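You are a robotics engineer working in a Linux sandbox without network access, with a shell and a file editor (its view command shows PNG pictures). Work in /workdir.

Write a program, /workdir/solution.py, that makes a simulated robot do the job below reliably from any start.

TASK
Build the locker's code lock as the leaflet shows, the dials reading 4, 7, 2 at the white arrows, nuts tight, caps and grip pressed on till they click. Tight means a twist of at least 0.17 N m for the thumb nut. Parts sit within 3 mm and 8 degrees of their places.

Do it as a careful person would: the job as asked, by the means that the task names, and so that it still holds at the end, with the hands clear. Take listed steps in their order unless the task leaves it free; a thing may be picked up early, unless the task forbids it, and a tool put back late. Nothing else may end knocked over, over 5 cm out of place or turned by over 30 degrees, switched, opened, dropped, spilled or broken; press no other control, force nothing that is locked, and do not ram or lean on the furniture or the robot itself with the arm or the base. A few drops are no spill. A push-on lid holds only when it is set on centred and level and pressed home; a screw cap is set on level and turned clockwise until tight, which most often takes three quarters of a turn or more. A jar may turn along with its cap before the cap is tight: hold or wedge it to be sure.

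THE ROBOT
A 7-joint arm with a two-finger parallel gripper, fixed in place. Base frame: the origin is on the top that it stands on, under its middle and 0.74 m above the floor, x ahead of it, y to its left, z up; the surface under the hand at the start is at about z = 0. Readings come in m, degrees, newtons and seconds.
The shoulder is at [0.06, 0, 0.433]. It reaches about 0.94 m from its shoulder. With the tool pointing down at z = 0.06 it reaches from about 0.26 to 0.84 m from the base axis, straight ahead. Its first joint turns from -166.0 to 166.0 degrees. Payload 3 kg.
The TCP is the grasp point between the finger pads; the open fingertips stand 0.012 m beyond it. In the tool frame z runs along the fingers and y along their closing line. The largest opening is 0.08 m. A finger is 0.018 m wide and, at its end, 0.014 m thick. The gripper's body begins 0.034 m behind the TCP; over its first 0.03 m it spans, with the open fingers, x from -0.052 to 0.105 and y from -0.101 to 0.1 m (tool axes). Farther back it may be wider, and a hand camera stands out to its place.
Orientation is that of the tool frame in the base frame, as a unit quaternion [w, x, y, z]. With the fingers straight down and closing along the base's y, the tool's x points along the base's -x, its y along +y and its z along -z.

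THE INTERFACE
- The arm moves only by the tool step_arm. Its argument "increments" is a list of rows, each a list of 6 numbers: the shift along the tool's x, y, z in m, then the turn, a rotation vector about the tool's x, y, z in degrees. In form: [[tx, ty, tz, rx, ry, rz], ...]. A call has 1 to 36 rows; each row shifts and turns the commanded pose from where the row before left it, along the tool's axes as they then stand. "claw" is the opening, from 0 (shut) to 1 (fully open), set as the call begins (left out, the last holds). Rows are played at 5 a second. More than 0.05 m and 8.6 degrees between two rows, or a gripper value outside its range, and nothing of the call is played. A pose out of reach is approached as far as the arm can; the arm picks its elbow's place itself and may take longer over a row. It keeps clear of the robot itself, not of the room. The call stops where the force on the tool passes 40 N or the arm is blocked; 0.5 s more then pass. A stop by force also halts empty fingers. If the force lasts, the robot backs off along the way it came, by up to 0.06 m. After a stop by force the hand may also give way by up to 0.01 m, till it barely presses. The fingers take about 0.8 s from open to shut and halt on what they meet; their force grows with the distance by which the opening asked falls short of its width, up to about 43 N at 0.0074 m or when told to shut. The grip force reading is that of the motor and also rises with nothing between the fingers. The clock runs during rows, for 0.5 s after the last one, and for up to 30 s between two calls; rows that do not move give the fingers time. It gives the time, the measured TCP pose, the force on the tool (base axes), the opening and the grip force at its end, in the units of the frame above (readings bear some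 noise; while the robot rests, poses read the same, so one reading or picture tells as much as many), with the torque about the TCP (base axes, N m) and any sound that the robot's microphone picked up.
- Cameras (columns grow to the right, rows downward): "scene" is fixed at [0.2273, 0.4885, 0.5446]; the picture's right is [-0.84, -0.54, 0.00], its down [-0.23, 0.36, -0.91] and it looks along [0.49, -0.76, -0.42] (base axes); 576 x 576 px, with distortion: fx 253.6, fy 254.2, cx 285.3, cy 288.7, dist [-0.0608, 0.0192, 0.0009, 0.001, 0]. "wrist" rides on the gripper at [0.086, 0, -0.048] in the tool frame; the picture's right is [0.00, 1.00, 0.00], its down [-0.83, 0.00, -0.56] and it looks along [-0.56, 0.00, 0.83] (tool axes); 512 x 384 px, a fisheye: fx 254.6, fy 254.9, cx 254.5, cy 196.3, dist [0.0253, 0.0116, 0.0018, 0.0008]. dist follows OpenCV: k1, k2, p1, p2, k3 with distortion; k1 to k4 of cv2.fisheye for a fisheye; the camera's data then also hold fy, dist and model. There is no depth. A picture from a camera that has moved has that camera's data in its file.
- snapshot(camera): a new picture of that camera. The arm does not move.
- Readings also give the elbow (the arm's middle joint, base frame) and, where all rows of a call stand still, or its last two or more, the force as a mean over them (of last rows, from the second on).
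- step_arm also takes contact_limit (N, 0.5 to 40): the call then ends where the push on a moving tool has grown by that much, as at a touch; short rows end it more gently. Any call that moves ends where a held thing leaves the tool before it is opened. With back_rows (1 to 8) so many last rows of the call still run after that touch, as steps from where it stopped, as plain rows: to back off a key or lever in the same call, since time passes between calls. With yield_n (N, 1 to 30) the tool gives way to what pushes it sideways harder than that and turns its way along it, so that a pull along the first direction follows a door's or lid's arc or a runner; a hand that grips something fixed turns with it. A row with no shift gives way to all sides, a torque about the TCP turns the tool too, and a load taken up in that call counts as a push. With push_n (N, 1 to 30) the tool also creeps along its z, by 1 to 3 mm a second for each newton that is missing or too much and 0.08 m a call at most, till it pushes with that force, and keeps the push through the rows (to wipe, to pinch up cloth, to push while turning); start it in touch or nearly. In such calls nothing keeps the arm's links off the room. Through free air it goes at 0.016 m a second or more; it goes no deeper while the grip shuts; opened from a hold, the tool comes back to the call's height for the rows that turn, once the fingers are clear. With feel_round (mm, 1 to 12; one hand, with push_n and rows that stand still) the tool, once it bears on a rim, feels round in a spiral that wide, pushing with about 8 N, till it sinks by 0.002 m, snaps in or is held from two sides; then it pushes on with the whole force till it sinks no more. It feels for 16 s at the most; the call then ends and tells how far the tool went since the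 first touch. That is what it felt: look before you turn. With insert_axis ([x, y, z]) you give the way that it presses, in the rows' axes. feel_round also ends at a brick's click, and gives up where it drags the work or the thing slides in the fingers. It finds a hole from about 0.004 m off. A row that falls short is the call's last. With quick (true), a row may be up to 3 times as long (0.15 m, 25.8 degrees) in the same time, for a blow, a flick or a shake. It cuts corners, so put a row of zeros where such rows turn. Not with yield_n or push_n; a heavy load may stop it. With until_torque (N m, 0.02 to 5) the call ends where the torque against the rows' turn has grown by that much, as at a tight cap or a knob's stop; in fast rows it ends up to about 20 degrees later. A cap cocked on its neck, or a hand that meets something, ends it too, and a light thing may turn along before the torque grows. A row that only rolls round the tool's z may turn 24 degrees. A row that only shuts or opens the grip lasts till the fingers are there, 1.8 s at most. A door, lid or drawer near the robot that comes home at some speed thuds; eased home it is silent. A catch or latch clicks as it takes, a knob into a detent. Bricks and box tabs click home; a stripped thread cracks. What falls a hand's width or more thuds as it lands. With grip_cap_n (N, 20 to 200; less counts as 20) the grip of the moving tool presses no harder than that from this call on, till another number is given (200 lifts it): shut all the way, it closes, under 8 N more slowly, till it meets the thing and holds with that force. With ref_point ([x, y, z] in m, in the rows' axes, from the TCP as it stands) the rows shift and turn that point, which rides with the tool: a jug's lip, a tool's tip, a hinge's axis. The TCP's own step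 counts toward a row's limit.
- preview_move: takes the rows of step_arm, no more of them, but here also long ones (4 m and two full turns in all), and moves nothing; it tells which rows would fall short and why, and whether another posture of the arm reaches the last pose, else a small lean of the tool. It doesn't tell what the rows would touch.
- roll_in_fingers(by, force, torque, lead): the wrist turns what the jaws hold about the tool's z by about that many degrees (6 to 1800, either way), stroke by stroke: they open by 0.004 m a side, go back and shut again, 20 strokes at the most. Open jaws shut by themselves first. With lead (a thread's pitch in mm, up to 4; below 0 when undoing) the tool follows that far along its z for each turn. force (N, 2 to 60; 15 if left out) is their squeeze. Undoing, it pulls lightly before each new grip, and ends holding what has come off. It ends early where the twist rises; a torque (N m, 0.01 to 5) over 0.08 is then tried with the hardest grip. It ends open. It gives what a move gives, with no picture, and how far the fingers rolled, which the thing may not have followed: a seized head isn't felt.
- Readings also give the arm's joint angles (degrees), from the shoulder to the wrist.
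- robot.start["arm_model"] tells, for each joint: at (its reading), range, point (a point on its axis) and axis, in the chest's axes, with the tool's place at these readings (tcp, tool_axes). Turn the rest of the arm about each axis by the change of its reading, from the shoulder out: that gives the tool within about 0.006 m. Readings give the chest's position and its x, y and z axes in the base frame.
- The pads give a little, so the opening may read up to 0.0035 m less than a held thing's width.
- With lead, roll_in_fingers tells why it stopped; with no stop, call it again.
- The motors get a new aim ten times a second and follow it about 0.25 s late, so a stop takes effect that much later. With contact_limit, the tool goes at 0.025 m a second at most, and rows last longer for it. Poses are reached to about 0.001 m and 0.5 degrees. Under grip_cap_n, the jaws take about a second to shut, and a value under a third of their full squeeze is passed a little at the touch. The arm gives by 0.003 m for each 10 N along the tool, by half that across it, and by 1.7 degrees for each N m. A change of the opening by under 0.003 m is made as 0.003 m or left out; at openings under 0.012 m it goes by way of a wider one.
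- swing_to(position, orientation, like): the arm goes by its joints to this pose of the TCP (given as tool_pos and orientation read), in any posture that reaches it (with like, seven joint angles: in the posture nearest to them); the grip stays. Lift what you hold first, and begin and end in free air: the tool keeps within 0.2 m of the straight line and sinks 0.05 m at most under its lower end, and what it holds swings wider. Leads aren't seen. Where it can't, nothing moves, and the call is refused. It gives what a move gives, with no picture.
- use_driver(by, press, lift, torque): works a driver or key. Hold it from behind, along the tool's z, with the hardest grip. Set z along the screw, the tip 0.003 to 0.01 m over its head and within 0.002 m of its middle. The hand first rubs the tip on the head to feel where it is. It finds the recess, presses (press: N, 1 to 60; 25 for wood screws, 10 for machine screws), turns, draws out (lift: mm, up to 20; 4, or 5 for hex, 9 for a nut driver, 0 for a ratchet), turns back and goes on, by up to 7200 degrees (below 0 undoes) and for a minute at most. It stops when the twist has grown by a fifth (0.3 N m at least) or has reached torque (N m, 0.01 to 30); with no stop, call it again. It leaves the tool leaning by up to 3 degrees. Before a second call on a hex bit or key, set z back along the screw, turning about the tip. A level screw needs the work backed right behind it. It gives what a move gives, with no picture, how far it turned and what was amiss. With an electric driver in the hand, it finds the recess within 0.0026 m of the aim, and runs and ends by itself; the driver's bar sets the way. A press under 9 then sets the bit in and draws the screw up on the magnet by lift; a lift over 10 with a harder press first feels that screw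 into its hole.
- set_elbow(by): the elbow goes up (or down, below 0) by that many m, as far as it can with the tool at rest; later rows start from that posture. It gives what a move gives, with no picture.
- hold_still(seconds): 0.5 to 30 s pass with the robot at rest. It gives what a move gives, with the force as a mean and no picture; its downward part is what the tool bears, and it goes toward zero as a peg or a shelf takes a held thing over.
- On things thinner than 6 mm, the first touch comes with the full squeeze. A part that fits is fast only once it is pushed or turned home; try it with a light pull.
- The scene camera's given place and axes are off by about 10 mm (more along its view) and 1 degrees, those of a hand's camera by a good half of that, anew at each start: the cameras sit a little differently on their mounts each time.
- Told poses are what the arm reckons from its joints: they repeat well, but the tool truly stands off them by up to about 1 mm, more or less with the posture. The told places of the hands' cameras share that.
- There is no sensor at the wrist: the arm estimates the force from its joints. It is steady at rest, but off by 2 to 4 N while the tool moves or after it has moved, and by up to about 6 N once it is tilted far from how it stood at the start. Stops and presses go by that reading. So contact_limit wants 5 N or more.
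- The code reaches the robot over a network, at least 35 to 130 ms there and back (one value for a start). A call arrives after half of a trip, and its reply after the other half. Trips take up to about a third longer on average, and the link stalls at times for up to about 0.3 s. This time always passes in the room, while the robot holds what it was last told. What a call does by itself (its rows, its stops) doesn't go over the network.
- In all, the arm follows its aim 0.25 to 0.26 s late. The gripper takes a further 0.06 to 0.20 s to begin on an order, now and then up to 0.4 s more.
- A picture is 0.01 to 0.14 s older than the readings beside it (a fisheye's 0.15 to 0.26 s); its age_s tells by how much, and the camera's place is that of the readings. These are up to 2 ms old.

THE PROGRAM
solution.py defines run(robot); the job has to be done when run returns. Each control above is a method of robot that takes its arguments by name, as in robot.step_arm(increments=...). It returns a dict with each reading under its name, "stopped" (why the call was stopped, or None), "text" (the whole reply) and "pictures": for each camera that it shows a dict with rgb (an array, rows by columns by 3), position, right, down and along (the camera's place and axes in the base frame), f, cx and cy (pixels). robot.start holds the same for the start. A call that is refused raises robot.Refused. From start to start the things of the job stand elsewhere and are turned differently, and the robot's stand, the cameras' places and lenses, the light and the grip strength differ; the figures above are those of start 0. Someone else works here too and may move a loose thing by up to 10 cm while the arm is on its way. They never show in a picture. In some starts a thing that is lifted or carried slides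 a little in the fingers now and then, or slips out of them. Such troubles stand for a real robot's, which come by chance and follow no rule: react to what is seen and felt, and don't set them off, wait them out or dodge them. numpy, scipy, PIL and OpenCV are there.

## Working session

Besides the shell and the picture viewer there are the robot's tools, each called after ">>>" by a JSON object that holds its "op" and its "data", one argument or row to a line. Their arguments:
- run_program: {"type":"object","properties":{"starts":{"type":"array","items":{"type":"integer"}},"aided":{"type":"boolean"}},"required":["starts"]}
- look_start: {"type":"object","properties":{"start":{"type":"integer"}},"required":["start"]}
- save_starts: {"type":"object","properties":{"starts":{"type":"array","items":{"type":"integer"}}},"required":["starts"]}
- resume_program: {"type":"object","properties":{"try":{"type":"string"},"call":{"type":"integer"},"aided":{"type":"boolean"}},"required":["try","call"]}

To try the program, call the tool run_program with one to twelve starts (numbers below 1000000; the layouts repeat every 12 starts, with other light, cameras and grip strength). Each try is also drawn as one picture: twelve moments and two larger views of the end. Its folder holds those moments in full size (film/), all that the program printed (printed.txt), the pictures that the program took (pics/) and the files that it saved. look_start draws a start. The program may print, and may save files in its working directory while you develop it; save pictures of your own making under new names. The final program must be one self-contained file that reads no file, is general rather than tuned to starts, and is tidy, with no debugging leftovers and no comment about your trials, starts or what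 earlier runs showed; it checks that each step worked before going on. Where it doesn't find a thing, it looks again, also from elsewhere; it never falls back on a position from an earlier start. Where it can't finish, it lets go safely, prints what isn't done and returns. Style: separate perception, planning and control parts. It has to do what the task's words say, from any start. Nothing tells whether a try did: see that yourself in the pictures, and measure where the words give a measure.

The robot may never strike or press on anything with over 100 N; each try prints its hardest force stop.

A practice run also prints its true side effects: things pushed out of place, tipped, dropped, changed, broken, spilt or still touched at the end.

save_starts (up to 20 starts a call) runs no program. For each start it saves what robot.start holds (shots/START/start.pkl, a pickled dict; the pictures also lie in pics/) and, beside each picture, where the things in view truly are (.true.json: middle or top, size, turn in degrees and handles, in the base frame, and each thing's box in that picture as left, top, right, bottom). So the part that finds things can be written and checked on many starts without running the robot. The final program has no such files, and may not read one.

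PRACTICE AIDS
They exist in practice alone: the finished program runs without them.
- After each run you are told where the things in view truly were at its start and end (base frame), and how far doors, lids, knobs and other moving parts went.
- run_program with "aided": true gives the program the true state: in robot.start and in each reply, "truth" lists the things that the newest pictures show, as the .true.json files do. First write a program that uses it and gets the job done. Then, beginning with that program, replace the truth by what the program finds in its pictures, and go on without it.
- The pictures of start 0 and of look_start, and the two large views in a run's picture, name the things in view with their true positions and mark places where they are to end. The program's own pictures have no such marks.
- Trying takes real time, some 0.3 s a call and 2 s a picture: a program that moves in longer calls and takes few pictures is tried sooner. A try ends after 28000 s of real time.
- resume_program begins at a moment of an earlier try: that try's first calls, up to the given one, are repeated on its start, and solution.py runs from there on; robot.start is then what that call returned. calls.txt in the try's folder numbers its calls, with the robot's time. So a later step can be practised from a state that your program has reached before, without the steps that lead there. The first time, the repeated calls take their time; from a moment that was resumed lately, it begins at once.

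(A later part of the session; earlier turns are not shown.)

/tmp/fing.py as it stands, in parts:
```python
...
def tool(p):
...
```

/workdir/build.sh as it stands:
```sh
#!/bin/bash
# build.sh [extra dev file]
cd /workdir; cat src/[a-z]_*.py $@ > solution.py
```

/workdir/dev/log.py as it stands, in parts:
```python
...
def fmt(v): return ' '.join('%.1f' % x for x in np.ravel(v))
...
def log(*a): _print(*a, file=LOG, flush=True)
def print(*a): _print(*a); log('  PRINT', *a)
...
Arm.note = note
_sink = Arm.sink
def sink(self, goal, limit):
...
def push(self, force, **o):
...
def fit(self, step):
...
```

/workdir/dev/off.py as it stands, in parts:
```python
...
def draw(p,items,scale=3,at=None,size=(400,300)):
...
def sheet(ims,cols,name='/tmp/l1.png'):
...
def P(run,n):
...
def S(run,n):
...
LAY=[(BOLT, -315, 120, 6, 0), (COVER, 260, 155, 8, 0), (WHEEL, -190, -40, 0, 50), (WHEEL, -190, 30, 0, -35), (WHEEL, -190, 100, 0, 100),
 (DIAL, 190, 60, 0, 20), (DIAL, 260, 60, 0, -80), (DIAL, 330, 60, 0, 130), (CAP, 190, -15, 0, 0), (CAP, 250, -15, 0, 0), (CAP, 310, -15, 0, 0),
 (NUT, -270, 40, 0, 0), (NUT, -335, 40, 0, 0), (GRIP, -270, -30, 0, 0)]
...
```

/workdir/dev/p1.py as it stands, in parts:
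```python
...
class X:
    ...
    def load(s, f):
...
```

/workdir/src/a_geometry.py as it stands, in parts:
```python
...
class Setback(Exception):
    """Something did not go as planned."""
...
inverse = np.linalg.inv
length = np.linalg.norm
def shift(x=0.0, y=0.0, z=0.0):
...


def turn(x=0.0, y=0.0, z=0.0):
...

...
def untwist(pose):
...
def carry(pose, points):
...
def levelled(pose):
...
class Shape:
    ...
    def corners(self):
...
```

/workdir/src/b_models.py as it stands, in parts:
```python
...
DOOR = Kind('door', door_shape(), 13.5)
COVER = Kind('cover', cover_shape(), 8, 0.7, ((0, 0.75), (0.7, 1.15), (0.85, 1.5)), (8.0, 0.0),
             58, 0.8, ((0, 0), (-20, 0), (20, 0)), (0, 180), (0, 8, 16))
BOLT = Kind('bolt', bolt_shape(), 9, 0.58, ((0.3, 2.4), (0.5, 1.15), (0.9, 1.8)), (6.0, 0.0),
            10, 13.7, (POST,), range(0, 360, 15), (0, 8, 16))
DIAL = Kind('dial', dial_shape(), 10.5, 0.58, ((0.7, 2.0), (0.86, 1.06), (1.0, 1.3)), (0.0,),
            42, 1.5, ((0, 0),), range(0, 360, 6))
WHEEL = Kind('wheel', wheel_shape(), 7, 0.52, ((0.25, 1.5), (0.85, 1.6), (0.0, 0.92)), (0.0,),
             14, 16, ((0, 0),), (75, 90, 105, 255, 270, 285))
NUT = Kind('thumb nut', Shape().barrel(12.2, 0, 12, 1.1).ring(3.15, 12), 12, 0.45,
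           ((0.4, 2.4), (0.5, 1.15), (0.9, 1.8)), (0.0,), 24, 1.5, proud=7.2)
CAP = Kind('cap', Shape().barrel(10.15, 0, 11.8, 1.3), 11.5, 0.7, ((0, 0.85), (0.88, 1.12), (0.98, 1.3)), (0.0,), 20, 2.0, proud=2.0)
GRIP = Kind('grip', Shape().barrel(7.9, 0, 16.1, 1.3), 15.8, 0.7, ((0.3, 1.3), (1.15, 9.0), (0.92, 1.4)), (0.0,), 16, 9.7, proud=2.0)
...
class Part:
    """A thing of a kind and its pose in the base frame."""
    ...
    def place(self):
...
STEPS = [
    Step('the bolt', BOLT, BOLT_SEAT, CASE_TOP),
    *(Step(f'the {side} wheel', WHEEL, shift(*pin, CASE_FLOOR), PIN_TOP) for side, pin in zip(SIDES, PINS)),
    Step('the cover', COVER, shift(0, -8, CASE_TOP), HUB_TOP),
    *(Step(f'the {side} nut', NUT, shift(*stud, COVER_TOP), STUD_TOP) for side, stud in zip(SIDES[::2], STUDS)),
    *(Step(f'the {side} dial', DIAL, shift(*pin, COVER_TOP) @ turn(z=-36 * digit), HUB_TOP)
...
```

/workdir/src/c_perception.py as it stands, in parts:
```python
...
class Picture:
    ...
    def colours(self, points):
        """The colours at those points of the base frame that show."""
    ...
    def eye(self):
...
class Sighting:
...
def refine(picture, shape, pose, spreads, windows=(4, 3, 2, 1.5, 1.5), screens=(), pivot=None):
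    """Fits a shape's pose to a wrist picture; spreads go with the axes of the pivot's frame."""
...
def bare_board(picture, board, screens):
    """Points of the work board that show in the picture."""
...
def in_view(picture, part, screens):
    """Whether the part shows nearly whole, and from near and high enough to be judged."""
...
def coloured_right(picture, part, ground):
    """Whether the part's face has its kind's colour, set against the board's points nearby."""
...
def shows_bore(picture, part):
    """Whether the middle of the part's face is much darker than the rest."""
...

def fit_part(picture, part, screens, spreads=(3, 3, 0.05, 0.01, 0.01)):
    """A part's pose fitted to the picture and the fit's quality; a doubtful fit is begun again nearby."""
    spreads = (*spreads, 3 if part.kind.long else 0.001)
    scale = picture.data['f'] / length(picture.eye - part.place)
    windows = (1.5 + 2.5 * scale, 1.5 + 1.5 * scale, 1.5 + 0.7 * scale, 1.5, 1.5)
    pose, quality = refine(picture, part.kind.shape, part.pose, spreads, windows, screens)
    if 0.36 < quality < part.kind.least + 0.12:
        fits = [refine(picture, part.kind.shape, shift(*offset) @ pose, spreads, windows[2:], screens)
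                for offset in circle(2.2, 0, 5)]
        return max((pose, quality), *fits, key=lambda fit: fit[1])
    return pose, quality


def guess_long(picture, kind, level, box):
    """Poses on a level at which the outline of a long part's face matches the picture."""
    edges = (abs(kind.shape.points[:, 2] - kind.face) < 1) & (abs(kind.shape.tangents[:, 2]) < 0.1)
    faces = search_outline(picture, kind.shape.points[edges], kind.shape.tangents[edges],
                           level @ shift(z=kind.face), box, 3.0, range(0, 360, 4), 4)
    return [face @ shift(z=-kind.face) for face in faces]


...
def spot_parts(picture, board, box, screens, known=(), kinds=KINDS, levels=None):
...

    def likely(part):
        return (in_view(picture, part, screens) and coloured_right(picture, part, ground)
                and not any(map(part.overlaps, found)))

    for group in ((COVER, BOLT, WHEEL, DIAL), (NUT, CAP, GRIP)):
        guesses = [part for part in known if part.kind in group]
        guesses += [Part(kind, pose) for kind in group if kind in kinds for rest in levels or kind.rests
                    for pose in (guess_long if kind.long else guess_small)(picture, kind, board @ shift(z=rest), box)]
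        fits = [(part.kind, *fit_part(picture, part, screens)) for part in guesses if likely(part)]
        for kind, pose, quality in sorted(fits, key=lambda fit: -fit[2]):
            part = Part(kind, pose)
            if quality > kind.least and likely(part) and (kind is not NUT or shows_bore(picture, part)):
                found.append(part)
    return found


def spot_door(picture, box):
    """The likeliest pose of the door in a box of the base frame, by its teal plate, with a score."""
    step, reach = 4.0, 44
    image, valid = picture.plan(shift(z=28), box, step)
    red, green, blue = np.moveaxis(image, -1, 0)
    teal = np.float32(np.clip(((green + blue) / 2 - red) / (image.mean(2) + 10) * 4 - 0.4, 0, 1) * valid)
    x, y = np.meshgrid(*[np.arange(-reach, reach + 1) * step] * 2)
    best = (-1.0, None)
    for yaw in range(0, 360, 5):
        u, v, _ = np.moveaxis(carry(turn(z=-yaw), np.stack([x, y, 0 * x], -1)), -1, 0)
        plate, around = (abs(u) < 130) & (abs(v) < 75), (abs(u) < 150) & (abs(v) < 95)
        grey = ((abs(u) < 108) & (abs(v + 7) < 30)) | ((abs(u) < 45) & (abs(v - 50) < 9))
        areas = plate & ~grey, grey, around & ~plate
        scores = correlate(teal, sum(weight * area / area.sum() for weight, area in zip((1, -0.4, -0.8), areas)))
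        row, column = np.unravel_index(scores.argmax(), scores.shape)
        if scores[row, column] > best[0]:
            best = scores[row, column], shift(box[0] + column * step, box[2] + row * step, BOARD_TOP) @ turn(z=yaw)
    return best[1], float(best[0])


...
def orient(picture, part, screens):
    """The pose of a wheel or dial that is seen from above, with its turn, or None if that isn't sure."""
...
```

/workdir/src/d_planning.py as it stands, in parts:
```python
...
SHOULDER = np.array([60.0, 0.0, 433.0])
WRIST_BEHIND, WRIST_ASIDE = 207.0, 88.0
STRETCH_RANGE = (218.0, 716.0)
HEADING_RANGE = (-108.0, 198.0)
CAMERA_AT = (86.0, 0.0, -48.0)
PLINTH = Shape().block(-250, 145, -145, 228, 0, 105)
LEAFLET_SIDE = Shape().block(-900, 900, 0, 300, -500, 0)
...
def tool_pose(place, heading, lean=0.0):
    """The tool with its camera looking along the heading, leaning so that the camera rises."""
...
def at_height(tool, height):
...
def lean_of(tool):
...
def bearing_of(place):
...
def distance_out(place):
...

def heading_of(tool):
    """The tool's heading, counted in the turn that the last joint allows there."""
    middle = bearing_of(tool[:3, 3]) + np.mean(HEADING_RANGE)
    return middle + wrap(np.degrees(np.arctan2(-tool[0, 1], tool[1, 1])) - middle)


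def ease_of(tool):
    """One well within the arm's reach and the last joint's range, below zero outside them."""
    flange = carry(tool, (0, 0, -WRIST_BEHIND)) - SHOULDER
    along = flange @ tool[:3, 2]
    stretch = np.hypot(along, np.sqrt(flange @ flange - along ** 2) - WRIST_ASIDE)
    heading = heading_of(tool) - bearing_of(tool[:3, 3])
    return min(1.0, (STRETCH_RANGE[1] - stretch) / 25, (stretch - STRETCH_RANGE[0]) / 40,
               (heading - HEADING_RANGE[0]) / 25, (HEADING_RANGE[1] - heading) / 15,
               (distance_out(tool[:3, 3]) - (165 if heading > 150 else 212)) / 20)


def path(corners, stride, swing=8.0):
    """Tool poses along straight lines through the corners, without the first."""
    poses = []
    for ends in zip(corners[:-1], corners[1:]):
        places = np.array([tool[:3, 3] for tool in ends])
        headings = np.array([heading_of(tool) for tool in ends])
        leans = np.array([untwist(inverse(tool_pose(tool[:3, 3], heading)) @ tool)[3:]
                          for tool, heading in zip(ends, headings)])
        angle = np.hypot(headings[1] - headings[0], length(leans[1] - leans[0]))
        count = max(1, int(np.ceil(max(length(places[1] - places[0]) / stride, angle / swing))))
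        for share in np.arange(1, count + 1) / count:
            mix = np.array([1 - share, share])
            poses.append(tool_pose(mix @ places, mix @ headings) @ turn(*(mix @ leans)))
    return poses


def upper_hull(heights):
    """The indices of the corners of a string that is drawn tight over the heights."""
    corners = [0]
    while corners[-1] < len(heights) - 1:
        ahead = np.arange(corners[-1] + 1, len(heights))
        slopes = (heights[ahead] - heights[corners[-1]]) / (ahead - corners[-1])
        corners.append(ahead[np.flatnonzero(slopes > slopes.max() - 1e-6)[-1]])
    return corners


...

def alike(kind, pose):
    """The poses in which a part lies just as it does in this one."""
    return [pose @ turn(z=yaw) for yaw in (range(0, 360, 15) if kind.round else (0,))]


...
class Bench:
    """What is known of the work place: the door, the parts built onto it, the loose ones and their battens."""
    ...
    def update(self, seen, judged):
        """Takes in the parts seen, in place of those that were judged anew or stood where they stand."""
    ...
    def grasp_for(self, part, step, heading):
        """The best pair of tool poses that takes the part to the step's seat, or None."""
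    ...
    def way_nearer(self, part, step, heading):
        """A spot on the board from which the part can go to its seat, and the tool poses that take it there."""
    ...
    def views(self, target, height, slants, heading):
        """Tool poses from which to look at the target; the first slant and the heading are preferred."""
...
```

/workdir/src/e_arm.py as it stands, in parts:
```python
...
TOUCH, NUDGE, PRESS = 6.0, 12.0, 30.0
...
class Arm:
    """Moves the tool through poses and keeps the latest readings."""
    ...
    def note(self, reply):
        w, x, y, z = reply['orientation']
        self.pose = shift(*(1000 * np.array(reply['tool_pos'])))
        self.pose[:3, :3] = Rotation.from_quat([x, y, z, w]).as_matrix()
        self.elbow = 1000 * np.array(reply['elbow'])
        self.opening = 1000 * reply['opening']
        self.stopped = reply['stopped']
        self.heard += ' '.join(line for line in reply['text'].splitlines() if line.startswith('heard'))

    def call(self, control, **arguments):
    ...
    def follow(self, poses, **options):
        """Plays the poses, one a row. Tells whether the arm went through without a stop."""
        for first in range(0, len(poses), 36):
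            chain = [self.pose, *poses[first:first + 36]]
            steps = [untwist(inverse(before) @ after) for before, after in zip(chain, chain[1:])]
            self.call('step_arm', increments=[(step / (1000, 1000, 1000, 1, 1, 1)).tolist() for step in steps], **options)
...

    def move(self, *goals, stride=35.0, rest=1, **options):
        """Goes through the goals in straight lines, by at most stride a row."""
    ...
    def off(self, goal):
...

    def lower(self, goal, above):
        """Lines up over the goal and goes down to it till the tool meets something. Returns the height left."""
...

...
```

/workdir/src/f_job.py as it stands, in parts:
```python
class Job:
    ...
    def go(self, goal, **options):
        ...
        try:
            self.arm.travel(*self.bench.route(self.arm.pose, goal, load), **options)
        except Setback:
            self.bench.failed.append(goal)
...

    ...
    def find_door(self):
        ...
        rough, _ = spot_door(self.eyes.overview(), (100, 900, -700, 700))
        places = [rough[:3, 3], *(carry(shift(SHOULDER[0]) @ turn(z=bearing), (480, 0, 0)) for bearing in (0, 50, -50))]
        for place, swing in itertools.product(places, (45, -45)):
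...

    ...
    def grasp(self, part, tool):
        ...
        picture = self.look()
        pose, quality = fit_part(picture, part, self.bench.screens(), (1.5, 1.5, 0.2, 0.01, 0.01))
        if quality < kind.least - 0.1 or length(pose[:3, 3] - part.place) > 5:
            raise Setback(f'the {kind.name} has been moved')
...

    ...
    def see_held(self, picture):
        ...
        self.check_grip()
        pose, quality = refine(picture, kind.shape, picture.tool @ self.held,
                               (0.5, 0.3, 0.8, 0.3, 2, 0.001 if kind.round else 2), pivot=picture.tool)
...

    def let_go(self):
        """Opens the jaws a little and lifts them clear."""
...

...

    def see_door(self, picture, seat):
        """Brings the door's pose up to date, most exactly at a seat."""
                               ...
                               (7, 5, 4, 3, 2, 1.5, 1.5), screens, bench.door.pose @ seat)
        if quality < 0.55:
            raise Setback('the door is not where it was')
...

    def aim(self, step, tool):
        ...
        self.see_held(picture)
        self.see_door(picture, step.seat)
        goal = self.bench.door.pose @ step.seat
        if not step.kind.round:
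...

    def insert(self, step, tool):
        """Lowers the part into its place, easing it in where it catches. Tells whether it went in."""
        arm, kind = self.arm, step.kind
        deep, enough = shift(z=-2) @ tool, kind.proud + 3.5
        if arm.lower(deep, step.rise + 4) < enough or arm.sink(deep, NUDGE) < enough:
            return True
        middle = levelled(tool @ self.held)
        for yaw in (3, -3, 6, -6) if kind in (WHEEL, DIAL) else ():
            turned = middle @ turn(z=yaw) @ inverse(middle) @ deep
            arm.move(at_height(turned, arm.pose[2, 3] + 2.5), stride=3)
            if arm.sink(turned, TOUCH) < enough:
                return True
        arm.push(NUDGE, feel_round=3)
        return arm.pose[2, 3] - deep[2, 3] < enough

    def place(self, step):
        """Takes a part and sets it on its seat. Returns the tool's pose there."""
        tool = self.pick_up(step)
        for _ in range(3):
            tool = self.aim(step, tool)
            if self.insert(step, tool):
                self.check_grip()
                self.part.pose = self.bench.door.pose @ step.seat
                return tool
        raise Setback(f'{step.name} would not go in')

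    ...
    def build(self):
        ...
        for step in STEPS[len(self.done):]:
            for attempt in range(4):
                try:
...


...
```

View /tmp/l1.png

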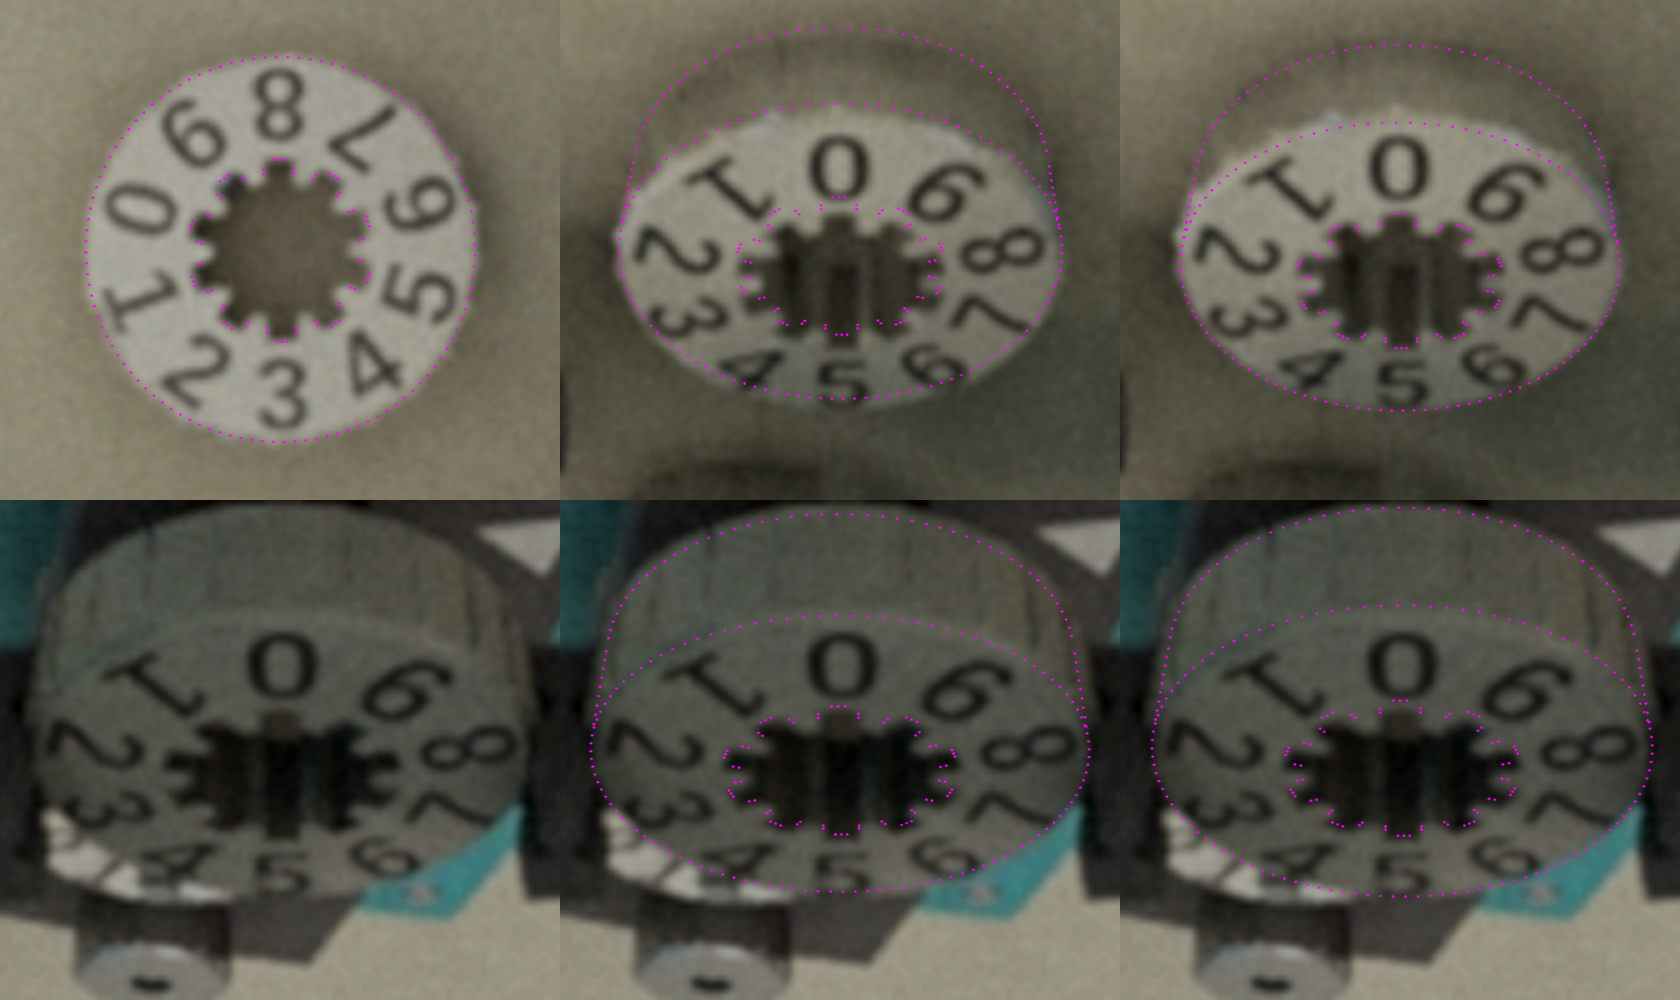

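```bash
cd /workdir && cat > /tmp/a.py <<'EOF'
exec(open('/workdir/dev/off.py').read())
run='021_start27'
def near(p,kind,L):
    return min([Part(kind,T) for n,T in L if n==kind.name],key=lambda q:length(q.place-p.tool[:3,3]))
for st,kind,n,m,a in ((7,DIAL,50,51,52),(8,DIAL,54,55,56),(10,CAP,69,70,None),(1,WHEEL,15,16,17),(2,WHEEL,21,22,23),(3,WHEEL,27,28,29)):
    mounts,corr,board,door,loose,built,bat=S(run,st)
    p=P(run,'p%d'%n); g=P(run,'p%d'%m); part=near(g,kind,loose)
    part.pose,q=fit_part(p,part,[])
    if not kind.round: part.pose=orient(p,part,[])
    print(kind.name,'top %.2f'%q, part.place)
    for sp in ((1.5,1.5,.2),(.3,.3,2),(.1,.1,2),(3,3,3)):
        pose,q=fit_part(g,part,[],(*sp,.01,.01)); print('  ',sp,'q %.2f'%q,g.tool[:3,:3].T@(pose[:3,3]-part.place))
    if a:
        p=P(run,'p%d'%a)
        old,_=fit_part(g,part,[],(1.5,1.5,.2,.01,.01))
        held=inverse(at_height(g.tool,old[2,3]+kind.tips+12))@old; held[:2,3]=0
        for d in (-1,0,1,2,3):
            h=shift(d*.84,0,-d*.54)@held
            T,q=refine(p,kind.shape,p.tool@h,(.5,.3,.8,.3,2,2),pivot=p.tool); T2,q2=refine(p,kind.shape,p.tool@h,(3,.3,3,.3,.3,2),pivot=p.tool)
            print('    held',d,'q %.2f'%q,(inverse(p.tool)@T)[:3,3]-held[:3,3],untwist(inverse(p.tool)@T@inverse(h))[3:],' free q %.2f'%q2,(inverse(p.tool)@T2)[:3,3]-held[:3,3])
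EOF
python /tmp/a.py
```

```text
dial top 0.71 [376.47 112.05  11.67]
   (1.5, 1.5, 0.2) q 0.57 [-1.94 -0.27 -0.08]
   (0.3, 0.3, 2) q 0.57 [-0.06 -0.07 -1.18]
   (0.1, 0.1, 2) q 0.57 [ 0.01 -0.01 -1.31]
   (3, 3, 3) q 0.58 [-0.33 -0.1  -0.99]
    held -1 q 0.63 [-0.44  0.1   0.44] [-0.02  2.47  0.32]  free q 0.68 [ 0.97  0.12 -1.99]
    held 0 q 0.61 [ 0.05  0.09 -0.09] [0.02 2.24 0.47]  free q 0.69 [ 1.13  0.13 -2.15]
    held 1 q 0.68 [ 0.9   0.12 -1.99] [-0.   -0.09 -0.18]  free q 0.69 [ 1.25  0.13 -2.28]
    held 2 q 0.69 [ 1.35  0.13 -2.34] [-0.02  0.14 -0.06]  free q 0.70 [ 1.32  0.14 -2.34]
    held 3 q 0.70 [ 1.94  0.15 -2.76] [-0.05  0.38  0.04]  free q 0.69 [ 1.42  0.14 -2.41]
dial top 0.70 [306.99 119.24  11.67]
   (1.5, 1.5, 0.2) q 0.63 [-1.88 -0.05 -0.24]
   (0.3, 0.3, 2) q 0.70 [ 0.06 -0.08 -1.42]
   (0.1, 0.1, 2) q 0.69 [ 0.01 -0.04 -1.37]
   (3, 3, 3) q 0.69 [ 0.22 -0.08 -1.55]
    held -1 q 0.49 [-1.54  0.18  0.46] [-0.01 -2.71 -0.17]  free q 0.62 [ 3.51  0.13 -2.82]
    held 0 q 0.54 [ 0.4   0.17 -0.29] [-0.07 -1.95 -0.14]  free q 0.64 [ 3.6   0.13 -2.91]
    held 1 q 0.58 [ 1.27  0.13 -0.91] [-0.07 -1.34 -0.08]  free q 0.62 [ 3.63  0.14 -2.93]
    held 2 q 0.61 [ 1.98  0.1  -1.45] [-0.05 -0.86 -0.13]  free q 0.63 [ 3.69  0.12 -2.99]
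    held 3 q 0.63 [ 2.69  0.1  -2.19] [ 0.02 -0.8   0.02]  free q 0.63 [ 3.68  0.13 -2.97]
cap top 0.95 [384.21 186.62  11.67]
   (1.5, 1.5, 0.2) q 0.93 [-1.03  0.04  0.02]
   (0.3, 0.3, 2) q 0.88 [-0.24  0.03 -0.7 ]
   (0.1, 0.1, 2) q 0.85 [-0.03  0.01 -0.88]
   (3, 3, 3) q 0.94 [-1.45  0.06  0.43]
wheel top 0.62 [765.21 172.09  11.67]
   (1.5, 1.5, 0.2) q 0.69 [0.23 0.38 0.13]
   (0.3, 0.3, 2) q 0.70 [-0.11  0.33  0.57]
   (0.1, 0.1, 2) q 0.68 [-0.02  0.17  0.46]
   (3, 3, 3) q 0.71 [-0.24  0.36  0.73]
    held -1 q 0.65 [-0.87  0.1   0.68] [-0.06 -0.24 -0.06]  free q 0.65 [-0.88  0.11  0.75]
    held 0 q 0.66 [-0.65  0.09  0.31] [-0.05 -1.19 -0.03]  free q 0.66 [-0.67  0.1   0.64]
    held 1 q 0.65 [-0.46  0.06 -0.04] [-0.03 -1.95  0.  ]  free q 0.66 [-0.58  0.1   0.57]
    held 2 q 0.64 [-0.32  0.09 -0.57] [-0.04 -3.1   0.05]  free q 0.65 [-0.55  0.11  0.57]
    held 3 q 0.59 [-0.02  0.08 -1.31] [ 0.02 -4.14  0.19]  free q 0.66 [-0.46  0.1   0.53]
wheel top 0.61 [758.   101.75  11.67]
   (1.5, 1.5, 0.2) q 0.76 [-0.04  0.33  0.13]
   (0.3, 0.3, 2) q 0.77 [-0.23  0.28  0.42]
   (0.1, 0.1, 2) q 0.75 [-0.03  0.15  0.25]
   (3, 3, 3) q 0.77 [-0.66  0.29  0.86]
    held -1 q 0.63 [-1.65  0.05  0.01] [-0.   -1.37 -0.03]  free q 0.62 [-1.7   0.07  0.35]
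    held 0 q 0.65 [-1.29  0.05 -0.38] [-0.01 -2.1  -0.01]  free q 0.61 [-1.65  0.08  0.32]
    held 1 q 0.63 [-1.21  0.03 -0.76] [ 0.   -3.13  0.03]  free q 0.62 [-1.63  0.06  0.3 ]
    held 2 q 0.62 [-1.05  0.04 -1.25] [-0.01 -4.11  0.03]  free q 0.62 [-1.58  0.05  0.28]
    held 3 q 0.56 [-0.16  0.06 -2.24] [-0.03 -4.13  0.07]  free q 0.62 [-1.28  0.05  0.11]
wheel top 0.67 [750.47  32.09  11.66]
   (1.5, 1.5, 0.2) q 0.75 [-0.31 -0.29  0.08]
   (0.3, 0.3, 2) q 0.74 [-0.23 -0.26  0.06]
   (0.1, 0.1, 2) q 0.71 [-0.04 -0.13 -0.18]
   (3, 3, 3) q 0.76 [-0.87 -0.31  0.8 ]
    held -1 q 0.62 [-0.97  0.27  0.47] [-0.1  -0.29 -0.15]  free q 0.61 [-0.98  0.27  0.54]
    held 0 q 0.63 [-0.76  0.27  0.12] [-0.1  -1.34 -0.05]  free q 0.62 [-0.93  0.27  0.51]
    held 1 q 0.61 [-0.4   0.18 -0.29] [-0.05 -1.83  0.06]  free q 0.62 [-0.76  0.26  0.42]
    held 2 q 0.60 [-0.18  0.13 -0.81] [-0.02 -2.72  0.13]  free q 0.61 [-0.11  0.11  0.04]
    held 3 q 0.56 [ 0.53  0.01 -1.72] [ 0.01 -3.05  0.04]  free q 0.61 [-0.09  0.09  0.02]
```

```bash
cd /workdir && cat > /tmp/a.py <<'EOF'
exec(open('/workdir/dev/off.py').read())
run='021_start26'
mounts,corr,board,door,loose,built,bat=S(run,4)
p=P(run,'p28'); part=[Part(COVER,T) for n,T in loose if n=='cover'][0]
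scr=[(DOOR.shape,door)]
print(in_view(p,part,scr),fit_part(p,part,scr)[1])
ground=bare_board(p,board,scr)
apart = length(ground - part.place, axis=1)
nearby = ground[np.argsort(np.where(apart > min(part.kind.radius, 40) + 8, apart, np.inf))[:80]]
face, bd = p.colours(carry(part.pose, part.kind.swatch)), p.colours(nearby)
print(np.median(face,0),np.median(bd,0))
sheet([draw(p,[(COVER.shape,part.pose)],1.5),draw(P(run,'p30'),[],1.5)],2)
EOF
python /tmp/a.py; sed -n 322,350p runs/021_start27/calls.txt | tr '\n' ';'
```

```text
True 0.9317196782056013
[70.87 64.38 57.2 ] [91.88 83.6  73.07]
322 912.9 s step_arm;323 914.9 s step_arm;324 916.7 s step_arm;325 917.8 s step_arm;326 920.2 s step_arm;327 920.3 s snapshot;328 923.3 s step_arm;329 924.1 s set_elbow;330 925.7 s step_arm;331 925.7 s snapshot;332 930.8 s step_arm;333 930.9 s snapshot;334 931.9 s step_arm;335 933.0 s step_arm;336 934.5 s step_arm;337 936.3 s step_arm;338 939.4 s step_arm;339 940.2 s set_elbow;340 941.1 s step_arm;341 942.8 s step_arm;342 947.8 s step_arm;343 948.7 s step_arm;344 950.0 s step_arm;345 951.3 s step_arm;346 953.2 s step_arm;347 954.8 s step_arm;348 957.8 s step_arm;349 957.9 s snapshot;350 962.4 s step_arm;
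```

View /tmp/l1.png

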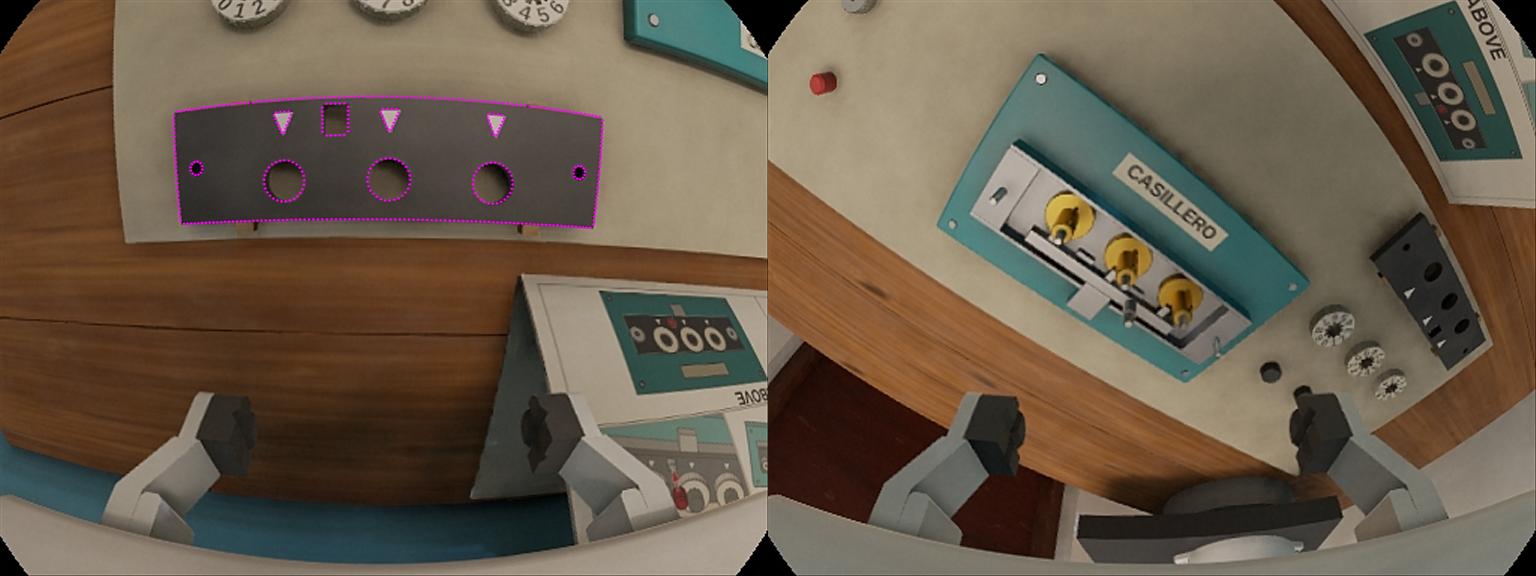

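```bash
cd /workdir && python - <<'EOF'
s=open('src/c_perception.py').read()
old=s[s.index("    def likely(part):"):s.index("def spot_door(")]
new='''    def likely(part):
        x, y, _ = carry(inverse(board), part.place)
        return (box[0] < x < box[1] and box[2] < y < box[3] and in_view(picture, part, screens)
                and not any(map(part.overlaps, found)))

    for group in ((COVER, BOLT, WHEEL, DIAL), (NUT, CAP, GRIP)):
        guesses = [Part(kind, pose) for kind in group if kind in kinds for rest in levels or kind.rests
                   for pose in (guess_long if kind.long else guess_small)(picture, kind, board @ shift(z=rest), box)]
        guesses = [part for part in guesses if likely(part) and coloured_right(picture, part, ground)]
        fits = [(part, *fit_part(picture, part, screens)) for part in (*known, *guesses) if part.kind in group]
        for guess, pose, quality in sorted(fits, key=lambda fit: -fit[2]):
            part = Part(guess.kind, pose)
            if quality > part.kind.least and (likely(part) or guess in known and not any(map(part.overlaps, found))):
                if guess in known and quality > 0.8 or looks_right(picture, part, ground):
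                    found.append(part)
    return found


'''
s=s.replace(old,new)
s=s.replace('''def fit_part(picture, part, screens, spreads''','''def looks_right(picture, part, ground):
    return coloured_right(picture, part, ground) and (part.kind is not NUT or shows_bore(picture, part))


def fit_part(picture, part, screens, spreads''')
s=s.replace('''def guess_long(''','''def fit_held(picture, kind, held):
    """A part's pose in the tool's frame and the fit's quality. It is where it was gripped unless the picture says it slid."""
    spin = 0.001 if kind.round else 1
    pose, quality = refine(picture, kind.shape, picture.tool @ held, (0.15, 0.15, 0.15, 0.1, 0.2, spin), pivot=picture.tool)
    slides = [np.eye(4)]
    if quality < kind.least:
        slides += [shift(x, 0, z) @ turn(y=pitch) for x, z, pitch in itertools.product((0, -3, 3), (0, 3, 6), (0, -10, 10))]
    slid, better = max((refine(picture, kind.shape, picture.tool @ slide @ held, (1, 0.15, 2, 0.1, 3, spin), pivot=picture.tool)
                        for slide in slides), key=lambda fit: fit[1])
    if better > quality + 0.08:
        pose, quality = slid, better
    return inverse(picture.tool) @ pose, quality


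def guess_long(''')
open('src/c_perception.py','w').write(s)

s=open('src/b_models.py').read()
s=s.replace("0.7, ((0, 0.75), (0.7, 1.15)","0.7, ((0, 1.1), (0.7, 1.15)")
open('src/b_models.py','w').write(s)

s=open('src/e_arm.py').read()
s=s.replace('''        for first in range(0, len(poses), 36):
            chain''','''        for first in range(0, max(len(poses) - 1, 1), 35):
            chain''')
open('src/e_arm.py','w').write(s)

s=open('src/f_job.py').read()
s=s.replace("(1.5, 1.5, 0.2, 0.01, 0.01))\n        if quality < kind.least - 0.1","(0.25, 0.25, 2, 0.01, 0.01))\n        if quality < kind.least - 0.1")
old=s[s.index("        pose, quality = refine(picture, kind.shape, picture.tool @ self.held,"):s.index("    def let_go(self):")]
s=s.replace(old,'''        held, quality = fit_held(picture, kind, self.held)
        if quality < kind.least - 0.15:
            raise Setback(f'the {kind.name} has shifted in the fingers')
        self.held = held

''')
old=s[s.index("    def see_door(self, picture, seat):"):s.index("        if quality < 0.55:")]
s=s.replace(old,'''    def see_door(self, picture, seat, part_pose):
        """Brings the door's pose up to date, most exactly at a seat; the part in work may hide some of it."""
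        bench = self.bench
        screens = bench.screens(bench.door) + [(self.part.kind.shape, part_pose)]
        pose, quality = refine(picture, DOOR.shape, bench.door.pose, (0.4, 0.4, 0.15, 0.05, 0.05, 0.2),
                               (7, 5, 4, 3, 2, 1.5, 1.5), screens, bench.door.pose @ seat)
''')
s=s.replace("        self.see_door(picture, step.seat)\n        goal","        self.see_door(picture, step.seat, picture.tool @ self.held)\n        goal")
s=s.replace("        self.see_door(picture, step.seat)\n        spreads","        self.see_door(picture, step.seat, bench.door.pose @ step.seat)\n        spreads")
old=s[s.index("    def insert(self, step, tool):"):s.index("    def place(self, step):")]
s=s.replace(old,'''    def insert(self, step, tool):
        """Lowers the part into its place, feeling about where it catches. Tells whether it went in."""
        arm, kind = self.arm, step.kind
        deep = shift(z=-2) @ tool
        left = arm.lower(deep, step.rise + 4) - 2
        for _ in range(3):
            if left > kind.proud + 1.5:
                left = arm.sink(deep, NUDGE) - 2
            if left <= kind.proud + 1.5:
                return True
            for trial in wiggles(kind, deep, self.held, left < step.rise - 1.4):
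                arm.move(at_height(trial, arm.pose[2, 3] + 2), stride=3)
                now = arm.sink(trial, TOUCH) - 2
                if now < left - 1.2:
                    deep, left = trial, now
                    break
            else:
                break
        if left > kind.proud + 1.5:
            arm.move(at_height(deep, arm.pose[2, 3] + 1), stride=3)
            arm.push(NUDGE, feel_round=4)
        return arm.pose[2, 3] - tool[2, 3] <= kind.proud + 1.5

''')
open('src/f_job.py','w').write(s)

s=open('src/d_planning.py').read()
s=s.replace('''def alike(kind, pose):''','''def wiggles(kind, tool, held, entered):
    """Tool poses to try where a part catches: shifts, mostly along the camera's view, and turns about the part."""
    ahead = turn(z=heading_of(tool))
    shifts = [shift(*carry(ahead, (x, y, 0))) @ tool for x, y in ((1.3, 0), (-1.3, 0), (0, 1.2), (0, -1.2), (2.5, 0), (-2.5, 0))]
    middle = levelled(tool @ held)
    turns = [middle @ turn(z=yaw) @ inverse(middle) @ tool
             for yaw in (() if kind.round else (0.7, -0.7) if kind.long else (3, -3, 6, -6))]
    return turns + shifts[:4] if entered else shifts + turns


def alike(kind, pose):''')
open('src/d_planning.py','w').write(s)

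s=open('dev/log.py').read()
s=s.replace("_sink = Arm.sink","""def tl(T): return '%s h%.0f(rel %.0f) lean %.0f' % (fmt(T[:3, 3]), heading_of(T), heading_of(T) - bearing_of(T[:3, 3]), lean_of(T))
_travel = Arm.travel
def travel(self, *goals, **o):
    b = self.pose; jb = self.reply.get('joint_angles')
    try: _travel(self, *goals, **o)
    except Setback as e:
        log('    TRAVEL', e, 'from', tl(b), jb, 'to', tl(goals[-1]), 'at', tl(self.pose), self.reply['text'][:600].replace('\\n', ' | ')); raise
Arm.travel = travel
_fit_held = fit_held
def fit_held(picture, kind, held):
    T, q = _fit_held(picture, kind, held); log('    held', fmt(held[:3, 3]), 'change', fmt(untwist(T @ inverse(held))), 'q %.2f' % q); return T, q
_sink = Arm.sink""")
open('dev/log.py','w').write(s)
EOF
./build.sh dev/log.py; echo /workdir/runs/021_start27/state10.pkl > dev/resume.txt; grep -n "joint" dev/*.py | head -5
```

```text
dev/log.py:30:    b = self.pose; jb = self.reply.get('joint_angles')
dev/p1.py:48:        if abs(off) > 80: print('  ELBOW', round(off), a.reply['joint angles'])
dev/x1.py:14:        print(name, a.pose[:3, 3], a.stopped, a.reply['joint angles'])
dev/x2.py:39:        print(st, r, np.round(untwist(inverse(T) @ a.pose), 2), a.reply['joint angles'], a.force, a.reply['time'])
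dev/x4.py:11:        a.note(r); print({k: r[k] for k in r if k not in ('text', 'pictures', 'joint angles', 'elbow', 'chest position', 'chest axes', 'orientation', 'tool_pos', 'mean force')})
```

>>> {"op": "resume_program", "data": {
  "try": "021_start27",
  "call": 327
}}

```text
start 27: the program ran to its end; ended at 1053 s after 76 calls; force stops 0; side effects: none; picture: runs/022_start27/film.png
truly, at the start (base frame, m): small locker door middle [0.573, 0.151, 0.042], turned 174.0 degrees; lock bolt middle [0.873, -0.003, 0.035], turned 174.0 degrees; lock cover middle [0.298, 0.026, 0.024], turned 174.0 degrees; notched wheel middle [0.766, 0.171, 0.029], turned -136.0 degrees; number dial middle [0.378, 0.112, 0.018], turned -166.0 degrees; notched wheel middle [0.758, 0.101, 0.029], turned 139.0 degrees; number dial middle [0.308, 0.12, 0.018], turned 94.0 degrees; notched wheel middle [0.751, 0.032, 0.029], turned -86.0 degrees; number dial middle [0.238, 0.127, 0.018], turned -56.0 degrees; dial cap middle [0.386, 0.187, 0.019], turned 174.0 degrees; dial cap middle [0.326, 0.193, 0.019], turned 174.0 degrees; dial cap middle [0.266, 0.199, 0.019], turned 174.0 degrees; thumb nut middle [0.837, 0.083, 0.019], turned 174.0 degrees; thumb nut middle [0.902, 0.076, 0.019], turned 174.0 degrees; bolt grip middle [0.845, 0.152, 0.021], turned 174.0 degrees; code lock leaflet middle [0.668, -0.221, 0.133], turned -177.0 degrees
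truly, at the end (base frame, m): small locker door middle [0.572, 0.15, 0.042], turned 174.0 degrees; lock bolt middle [0.576, 0.184, 0.046], turned 174.0 degrees; lock cover middle [0.573, 0.158, 0.046], turned 174.0 degrees; number dial middle [0.622, 0.144, 0.056], turned 29.0 degrees; number dial middle [0.572, 0.148, 0.056], turned -85.0 degrees; notched wheel middle [0.523, 0.154, 0.046], turned 174.0 degrees; number dial middle [0.523, 0.154, 0.056], turned 101.0 degrees; dial cap middle [0.389, 0.223, 0.019], turned 173.0 degrees; dial cap middle [0.326, 0.193, 0.019], turned 174.0 degrees; dial cap middle [0.266, 0.199, 0.019], turned 174.0 degrees; thumb nut middle [0.668, 0.147, 0.056], turned 105.0 degrees; thumb nut middle [0.477, 0.168, 0.056], turned 58.0 degrees; bolt grip middle [0.845, 0.152, 0.021], turned 174.0 degrees; cream work board middle [0.57, 0.122, 0.01], turned 174.0 degrees
the left cap: the arm fell short
the left cap: the arm fell short
the left cap: the arm fell short
the left cap: the arm fell short
CRASH Traceback (most recent call last):
  File "solution.py", line 1611, in run
    try: _run(robot)
         ~~~~^^^^^^^
  File "solution.py", line 1517, in run
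    job.build()
    ~~~~~~~~~^^
  File "solution.py", line 1511, in build
    raise Setback(step.name)
<run_path>.Setback: the left cap
```

```bash
cd /workdir; sed -i "s/joint_angles/joint angles/" dev/log.py; cut -c1-900 runs/022_start27/log.txt | head -14
```

```text
STEP 10 the left cap call~1 t 920.3
  pic 1 inspect
  pic 2 grasp
    fit grasp -0.0 0.3 0.8 -0.0 0.0 0.0 q 0.89
    sink 6.0 err -0.3 -0.0 0.2 F 2.2 -0.5 0.0 
    TRAVEL the arm fell short from 383.7 186.4 26.5 h204(rel 174) lean 0 None to 620.4 143.6 99.8 h54(rel 40) lean 0 at 518.1 160.3 93.2 h117(rel 98) lean 1 time: 941.9 | tool_pos: [0.5181, 0.1603, 0.0932] | orientation: [-0.006, 0.852, -0.524, 0.005] | wrist_force: [0.9, -0.4, -0.5] | torque: [-0.16, 0.04, 0.3] | opening: 0.0196 | gripper_force: 27.1 | joint angles: [27.6, 49.4, -12.8, 99.0, -161.8, -32.8, 67.0] | elbow: [0.3269, 0.1191, 0.5778] | out of reach, approached as far as the arm can: row 1 (row 1: joint 5, 6 at its end (1 is at the shoulder); short by 0.006 m and 3.0 degrees) | joints allow a turn about the tool's z of: [50.0, -270.0] | chest position: [0.0, 0.0, 0.433] | chest axes: [[1.0, 0.0, 0.0], [0.0, 1.0, 0.0], [0.0, 0.0, 1.0]]
  SETBACK the arm fell short
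  PRINT the left cap: the arm fell short
    sink 6.0 err 0.4 0.6 3.8 F 0.4 0.2 0.2 stop
STEP 10 the left cap call~21 t 955.1
  pic 3 inspect
  pic 4 grasp
    fit grasp -0.0 0.3 1.1 -0.0 0.0 0.0 q 0.83
    sink 6.0 err 0.0 0.1 0.2 F 1.1 -1.2 -0.1 
```

```bash
cd /workdir && rm dev/resume.txt; python - <<'EOF'
s=open('src/d_planning.py').read()
old=s[s.index("def ease_of(tool):"):s.index("def upper_hull(")]
s=s.replace(old,'''def ease_of(tool):
    """One well within the arm's reach and its wrist's range, below zero outside them."""
    flange = carry(tool, (0, 0, -WRIST_BEHIND)) - SHOULDER
    along = flange @ tool[:3, 2]
    across = np.sqrt(flange @ flange - along ** 2) - WRIST_ASIDE
    stretch = np.hypot(along, across)
    corner = np.arccos(np.clip((FOREARM ** 2 + stretch ** 2 - UPPER_ARM ** 2) / (2 * FOREARM * stretch), -1, 1))
    bend = np.degrees(np.arctan2(across, along) - corner)
    heading = heading_of(tool) - bearing_of(tool[:3, 3])
    return min(1.0, (STRETCH_RANGE[1] - stretch) / 25, (stretch - STRETCH_RANGE[0]) / 40, (bend - LEAST_BEND) / 10,
               (heading - HEADING_RANGE[0]) / 25, (HEADING_RANGE[1] - heading) / 15)


def path(corners, stride, swing=8.0):
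    """Tool poses through the corners, without the first, on ways that curve round the robot's base."""
    poses = []
    for ends in zip(corners[:-1], corners[1:]):
        places = np.array([(bearing_of(tool[:3, 3]), distance_out(tool[:3, 3]), tool[2, 3]) for tool in ends])
        headings = np.array([heading_of(tool) for tool in ends])
        leans = np.array([untwist(inverse(tool_pose(tool[:3, 3], heading)) @ tool)[3:]
                          for tool, heading in zip(ends, headings)])
        span = length((places[1] - places[0]) * (np.radians(places[:, 1].max()), 1, 1))
        angle = np.hypot(headings[1] - headings[0], length(leans[1] - leans[0]))
        count = max(1, int(np.ceil(max(span / stride, angle / swing))))
        for share in np.arange(1, count + 1) / count:
            mix = np.array([1 - share, share])
            poses.append(tool_pose(place_at(*(mix @ places)), mix @ headings) @ turn(*(mix @ leans)))
    return poses


''')
s=s.replace('''def heading_of(tool):''','''def place_at(bearing, distance, height):
    return carry(shift(*SHOULDER[:2]) @ turn(z=bearing), (distance, 0, height))


def heading_of(tool):''')
s=s.replace("WRIST_BEHIND, WRIST_ASIDE = 207.0, 88.0\n","UPPER_ARM, FOREARM, WRIST_BEHIND, WRIST_ASIDE = 326.6, 392.8, 207.0, 88.0\nLEAST_BEND = -19.0\n")
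open('src/d_planning.py','w').write(s)

s=open('src/e_arm.py').read()
s=s.replace("""        self.opening = 1000""","""        self.wrist_flipped = abs(reply['joint angles'][4]) > 100
        self.opening = 1000""")
s=s.replace('''    def lower(self, goal, above):''','''    def unwind(self):
        """Rises and swings into the arm's usual posture."""
        self.move(at_height(self.pose, max(self.pose[2, 3], 200)))
        bearing = bearing_of(self.pose[:3, 3])
        tool = tool_pose(place_at(bearing, 450, 260), bearing + 45)
        x, y, z, w = Rotation.from_matrix(tool[:3, :3]).as_quat()
        self.call('swing_to', position=(tool[:3, 3] / 1000).tolist(), orientation=[w, x, y, z],
                  like=[bearing, 0, 0, 145, 0, 35, -45])

    def lower(self, goal, above):''')
open('src/e_arm.py','w').write(s)

s=open('src/f_job.py').read()
s=s.replace("""        try:
            self.arm.travel(*self.bench.route""","""        try:
            if self.arm.wrist_flipped:
                self.arm.unwind()
            self.arm.travel(*self.bench.route""")
s=s.replace("*(carry(shift(SHOULDER[0]) @ turn(z=bearing), (480, 0, 0)) for bearing in (0, 50, -50))]","*(place_at(bearing, 480, 0) for bearing in (0, 50, -50))]")
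open('src/f_job.py','w').write(s)
EOF
cat > dev/plan.py <<'EOF'
exec(open('/workdir/dev/off.py').read())
cal=pickle.load(open('/workdir/dev/cal18.pkl','rb'))
for s in sorted(cal):
    door=cal[s][0]; b=Bench(door); t=time.time()
    b.update([Part(k,door@shift(x,y,z)@turn(z=a)) for k,x,y,z,a in LAY],[])
    out=[]
    for step in STEPS:
        part=min([p for p in b.loose if p.kind is step.kind],key=lambda p:length(p.place-door[:3,3]))
        v=b.views(part.place,170 if part.kind.long else 125,(0,8,-8,16,-16,25),0)
        note='' if v else 'NOVIEW'
        if v:
            eye=carry(v[0],CAMERA_AT); sl=np.degrees(np.arctan2(length(eye[:2]-part.place[:2]),eye[2]-part.place[2]))
            if sl>5: note+='v%.0f'%sl
        plan=b.grasp_for(part,step,0)
        if plan is None:
            w=b.way_nearer(part,step,0)
            note+='FAIL' if w is None else 'stage%.0f(r%.0f)'%(lean_of(w[1]),distance_out(part.place))
        elif lean_of(plan[0])>1: note+='lean%.0f'%lean_of(plan[0])
        if note: out.append(step.name[4:]+':'+note)
        b.loose.remove(part); b.built.append(Part(step.kind,door@step.seat))
    print(s%12,'%.0fs'%(time.time()-t),'; '.join(out))
EOF
python dev/plan.py
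```

```text
0 2s bolt:lean16; right nut:stage24(r818)
1 3s cover:lean8; right nut:stage24(r833); right dial:stage8(r216); grip:stage14(r788)
2 2s right cap:stage8(r235)
3 3s bolt:lean8; cover:lean8; left nut:stage14(r780); right nut:stage32(r844); right dial:stage8(r217); grip:stage14(r798)
4 2s bolt:lean16; right nut:stage24(r817); right cap:stage8(r234)
5 2s bolt:lean16; right nut:stage32(r826)
6 2s 
7 3s cover:lean16; middle dial:stage14(r778); right dial:stage32(r846); right cap:stage14(r809)
8 3s bolt:lean16; left nut:stage8(r780); right nut:stage32(r845); right dial:stage24(r187); grip:stage14(r791)
9 3s right nut:stage8(r787); right cap:stage8(r219)
10 3s middle cap:stage8(r234); right cap:stage8(r220)
11 2s bolt:lean8; right nut:stage14(r791); right cap:stage16(r214)
```

```bash
cd /workdir && sed -i 's/^PLINTH = Shape().block(-250, 145, -145, 228, 0, 105)/PLINTH = Shape().block(-250, 145, -145, 228, 0, 105).barrel(100, 0, 500, at=SHOULDER[:2])/' src/d_planning.py && sed -i "s/'stage%.0f(r%.0f)'%(lean_of(w\[1\]),distance_out(part.place))/'stage%.0f(r%.0f h%.0f tip%.0f)'%(lean_of(w[1]),distance_out(part.place),heading_of(w[1])-bearing_of(part.place),np.degrees(np.arcsin(w[1][2,0])))/" dev/plan.py && python dev/plan.py | grep -n "r2[0-9][0-9]\|r1[0-9][0-9]\|FAIL\|VIEW\|:v"; ./build.sh dev/log.py
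```

```text
2:1 3s cover:lean8; right nut:stage24(r833 h168 tip24); right dial:stage8(r216 h162 tip-8); grip:stage14(r788 h-18 tip-14)
3:2 2s right cap:stage8(r235 h25 tip8)
4:3 3s bolt:lean8; cover:lean8; left nut:stage14(r780 h48 tip-14); right nut:stage32(r844 h169 tip32); right dial:stage8(r217 h178 tip-8); grip:stage14(r798 h-2 tip-14)
5:4 2s bolt:lean16; right nut:stage24(r817 h138 tip24); right cap:stage8(r234 h10 tip8)
9:8 3s bolt:lean16; left nut:stage8(r780 h114 tip8); right nut:stage32(r845 h174 tip32); right dial:stage14(r187 h176 tip-14); grip:stage14(r791 h-11 tip-14)
10:9 3s right nut:stage8(r787 h-57 tip-8); right cap:stage8(r219 h18 tip8)
11:10 3s middle cap:stage8(r234 h25 tip8); right cap:stage8(r220 h-20 tip8)
12:11 3s bolt:lean8; right nut:stage14(r791 h-57 tip-14); right cap:stage16(r214 h14 tip16)
```

```bash
cd /workdir && python - <<'EOF'
s=open('src/f_job.py').read()
s=s.replace("""            for attempt in range(4):""","""            for attempt in range(3):""").replace("""                raise Setback(step.name)
""","""                print('GAVE UP', step.name)
""")
open('src/f_job.py','w').write(s)
EOF
./build.sh dev/log.py; cat > dev/sum.py <<'EOF'
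import sys,re,glob
for d in sorted(glob.glob('/workdir/runs/%s*'%sys.argv[1])):
    print('==',d.split('/')[-1]); step=''
    for l in open(d+'/log.txt'):
        l=l.rstrip()
        if l.startswith('STEP'): step=l; continue
        if re.search(sys.argv[2] if len(sys.argv)>2 else 'PRINT|TRAVEL|Trace|push|left the tool|thud',l):
            if step: print(step); step=''
            print(l[:int(sys.argv[3]) if len(sys.argv)>3 else 170])
EOF
```

```text
(no output)
```

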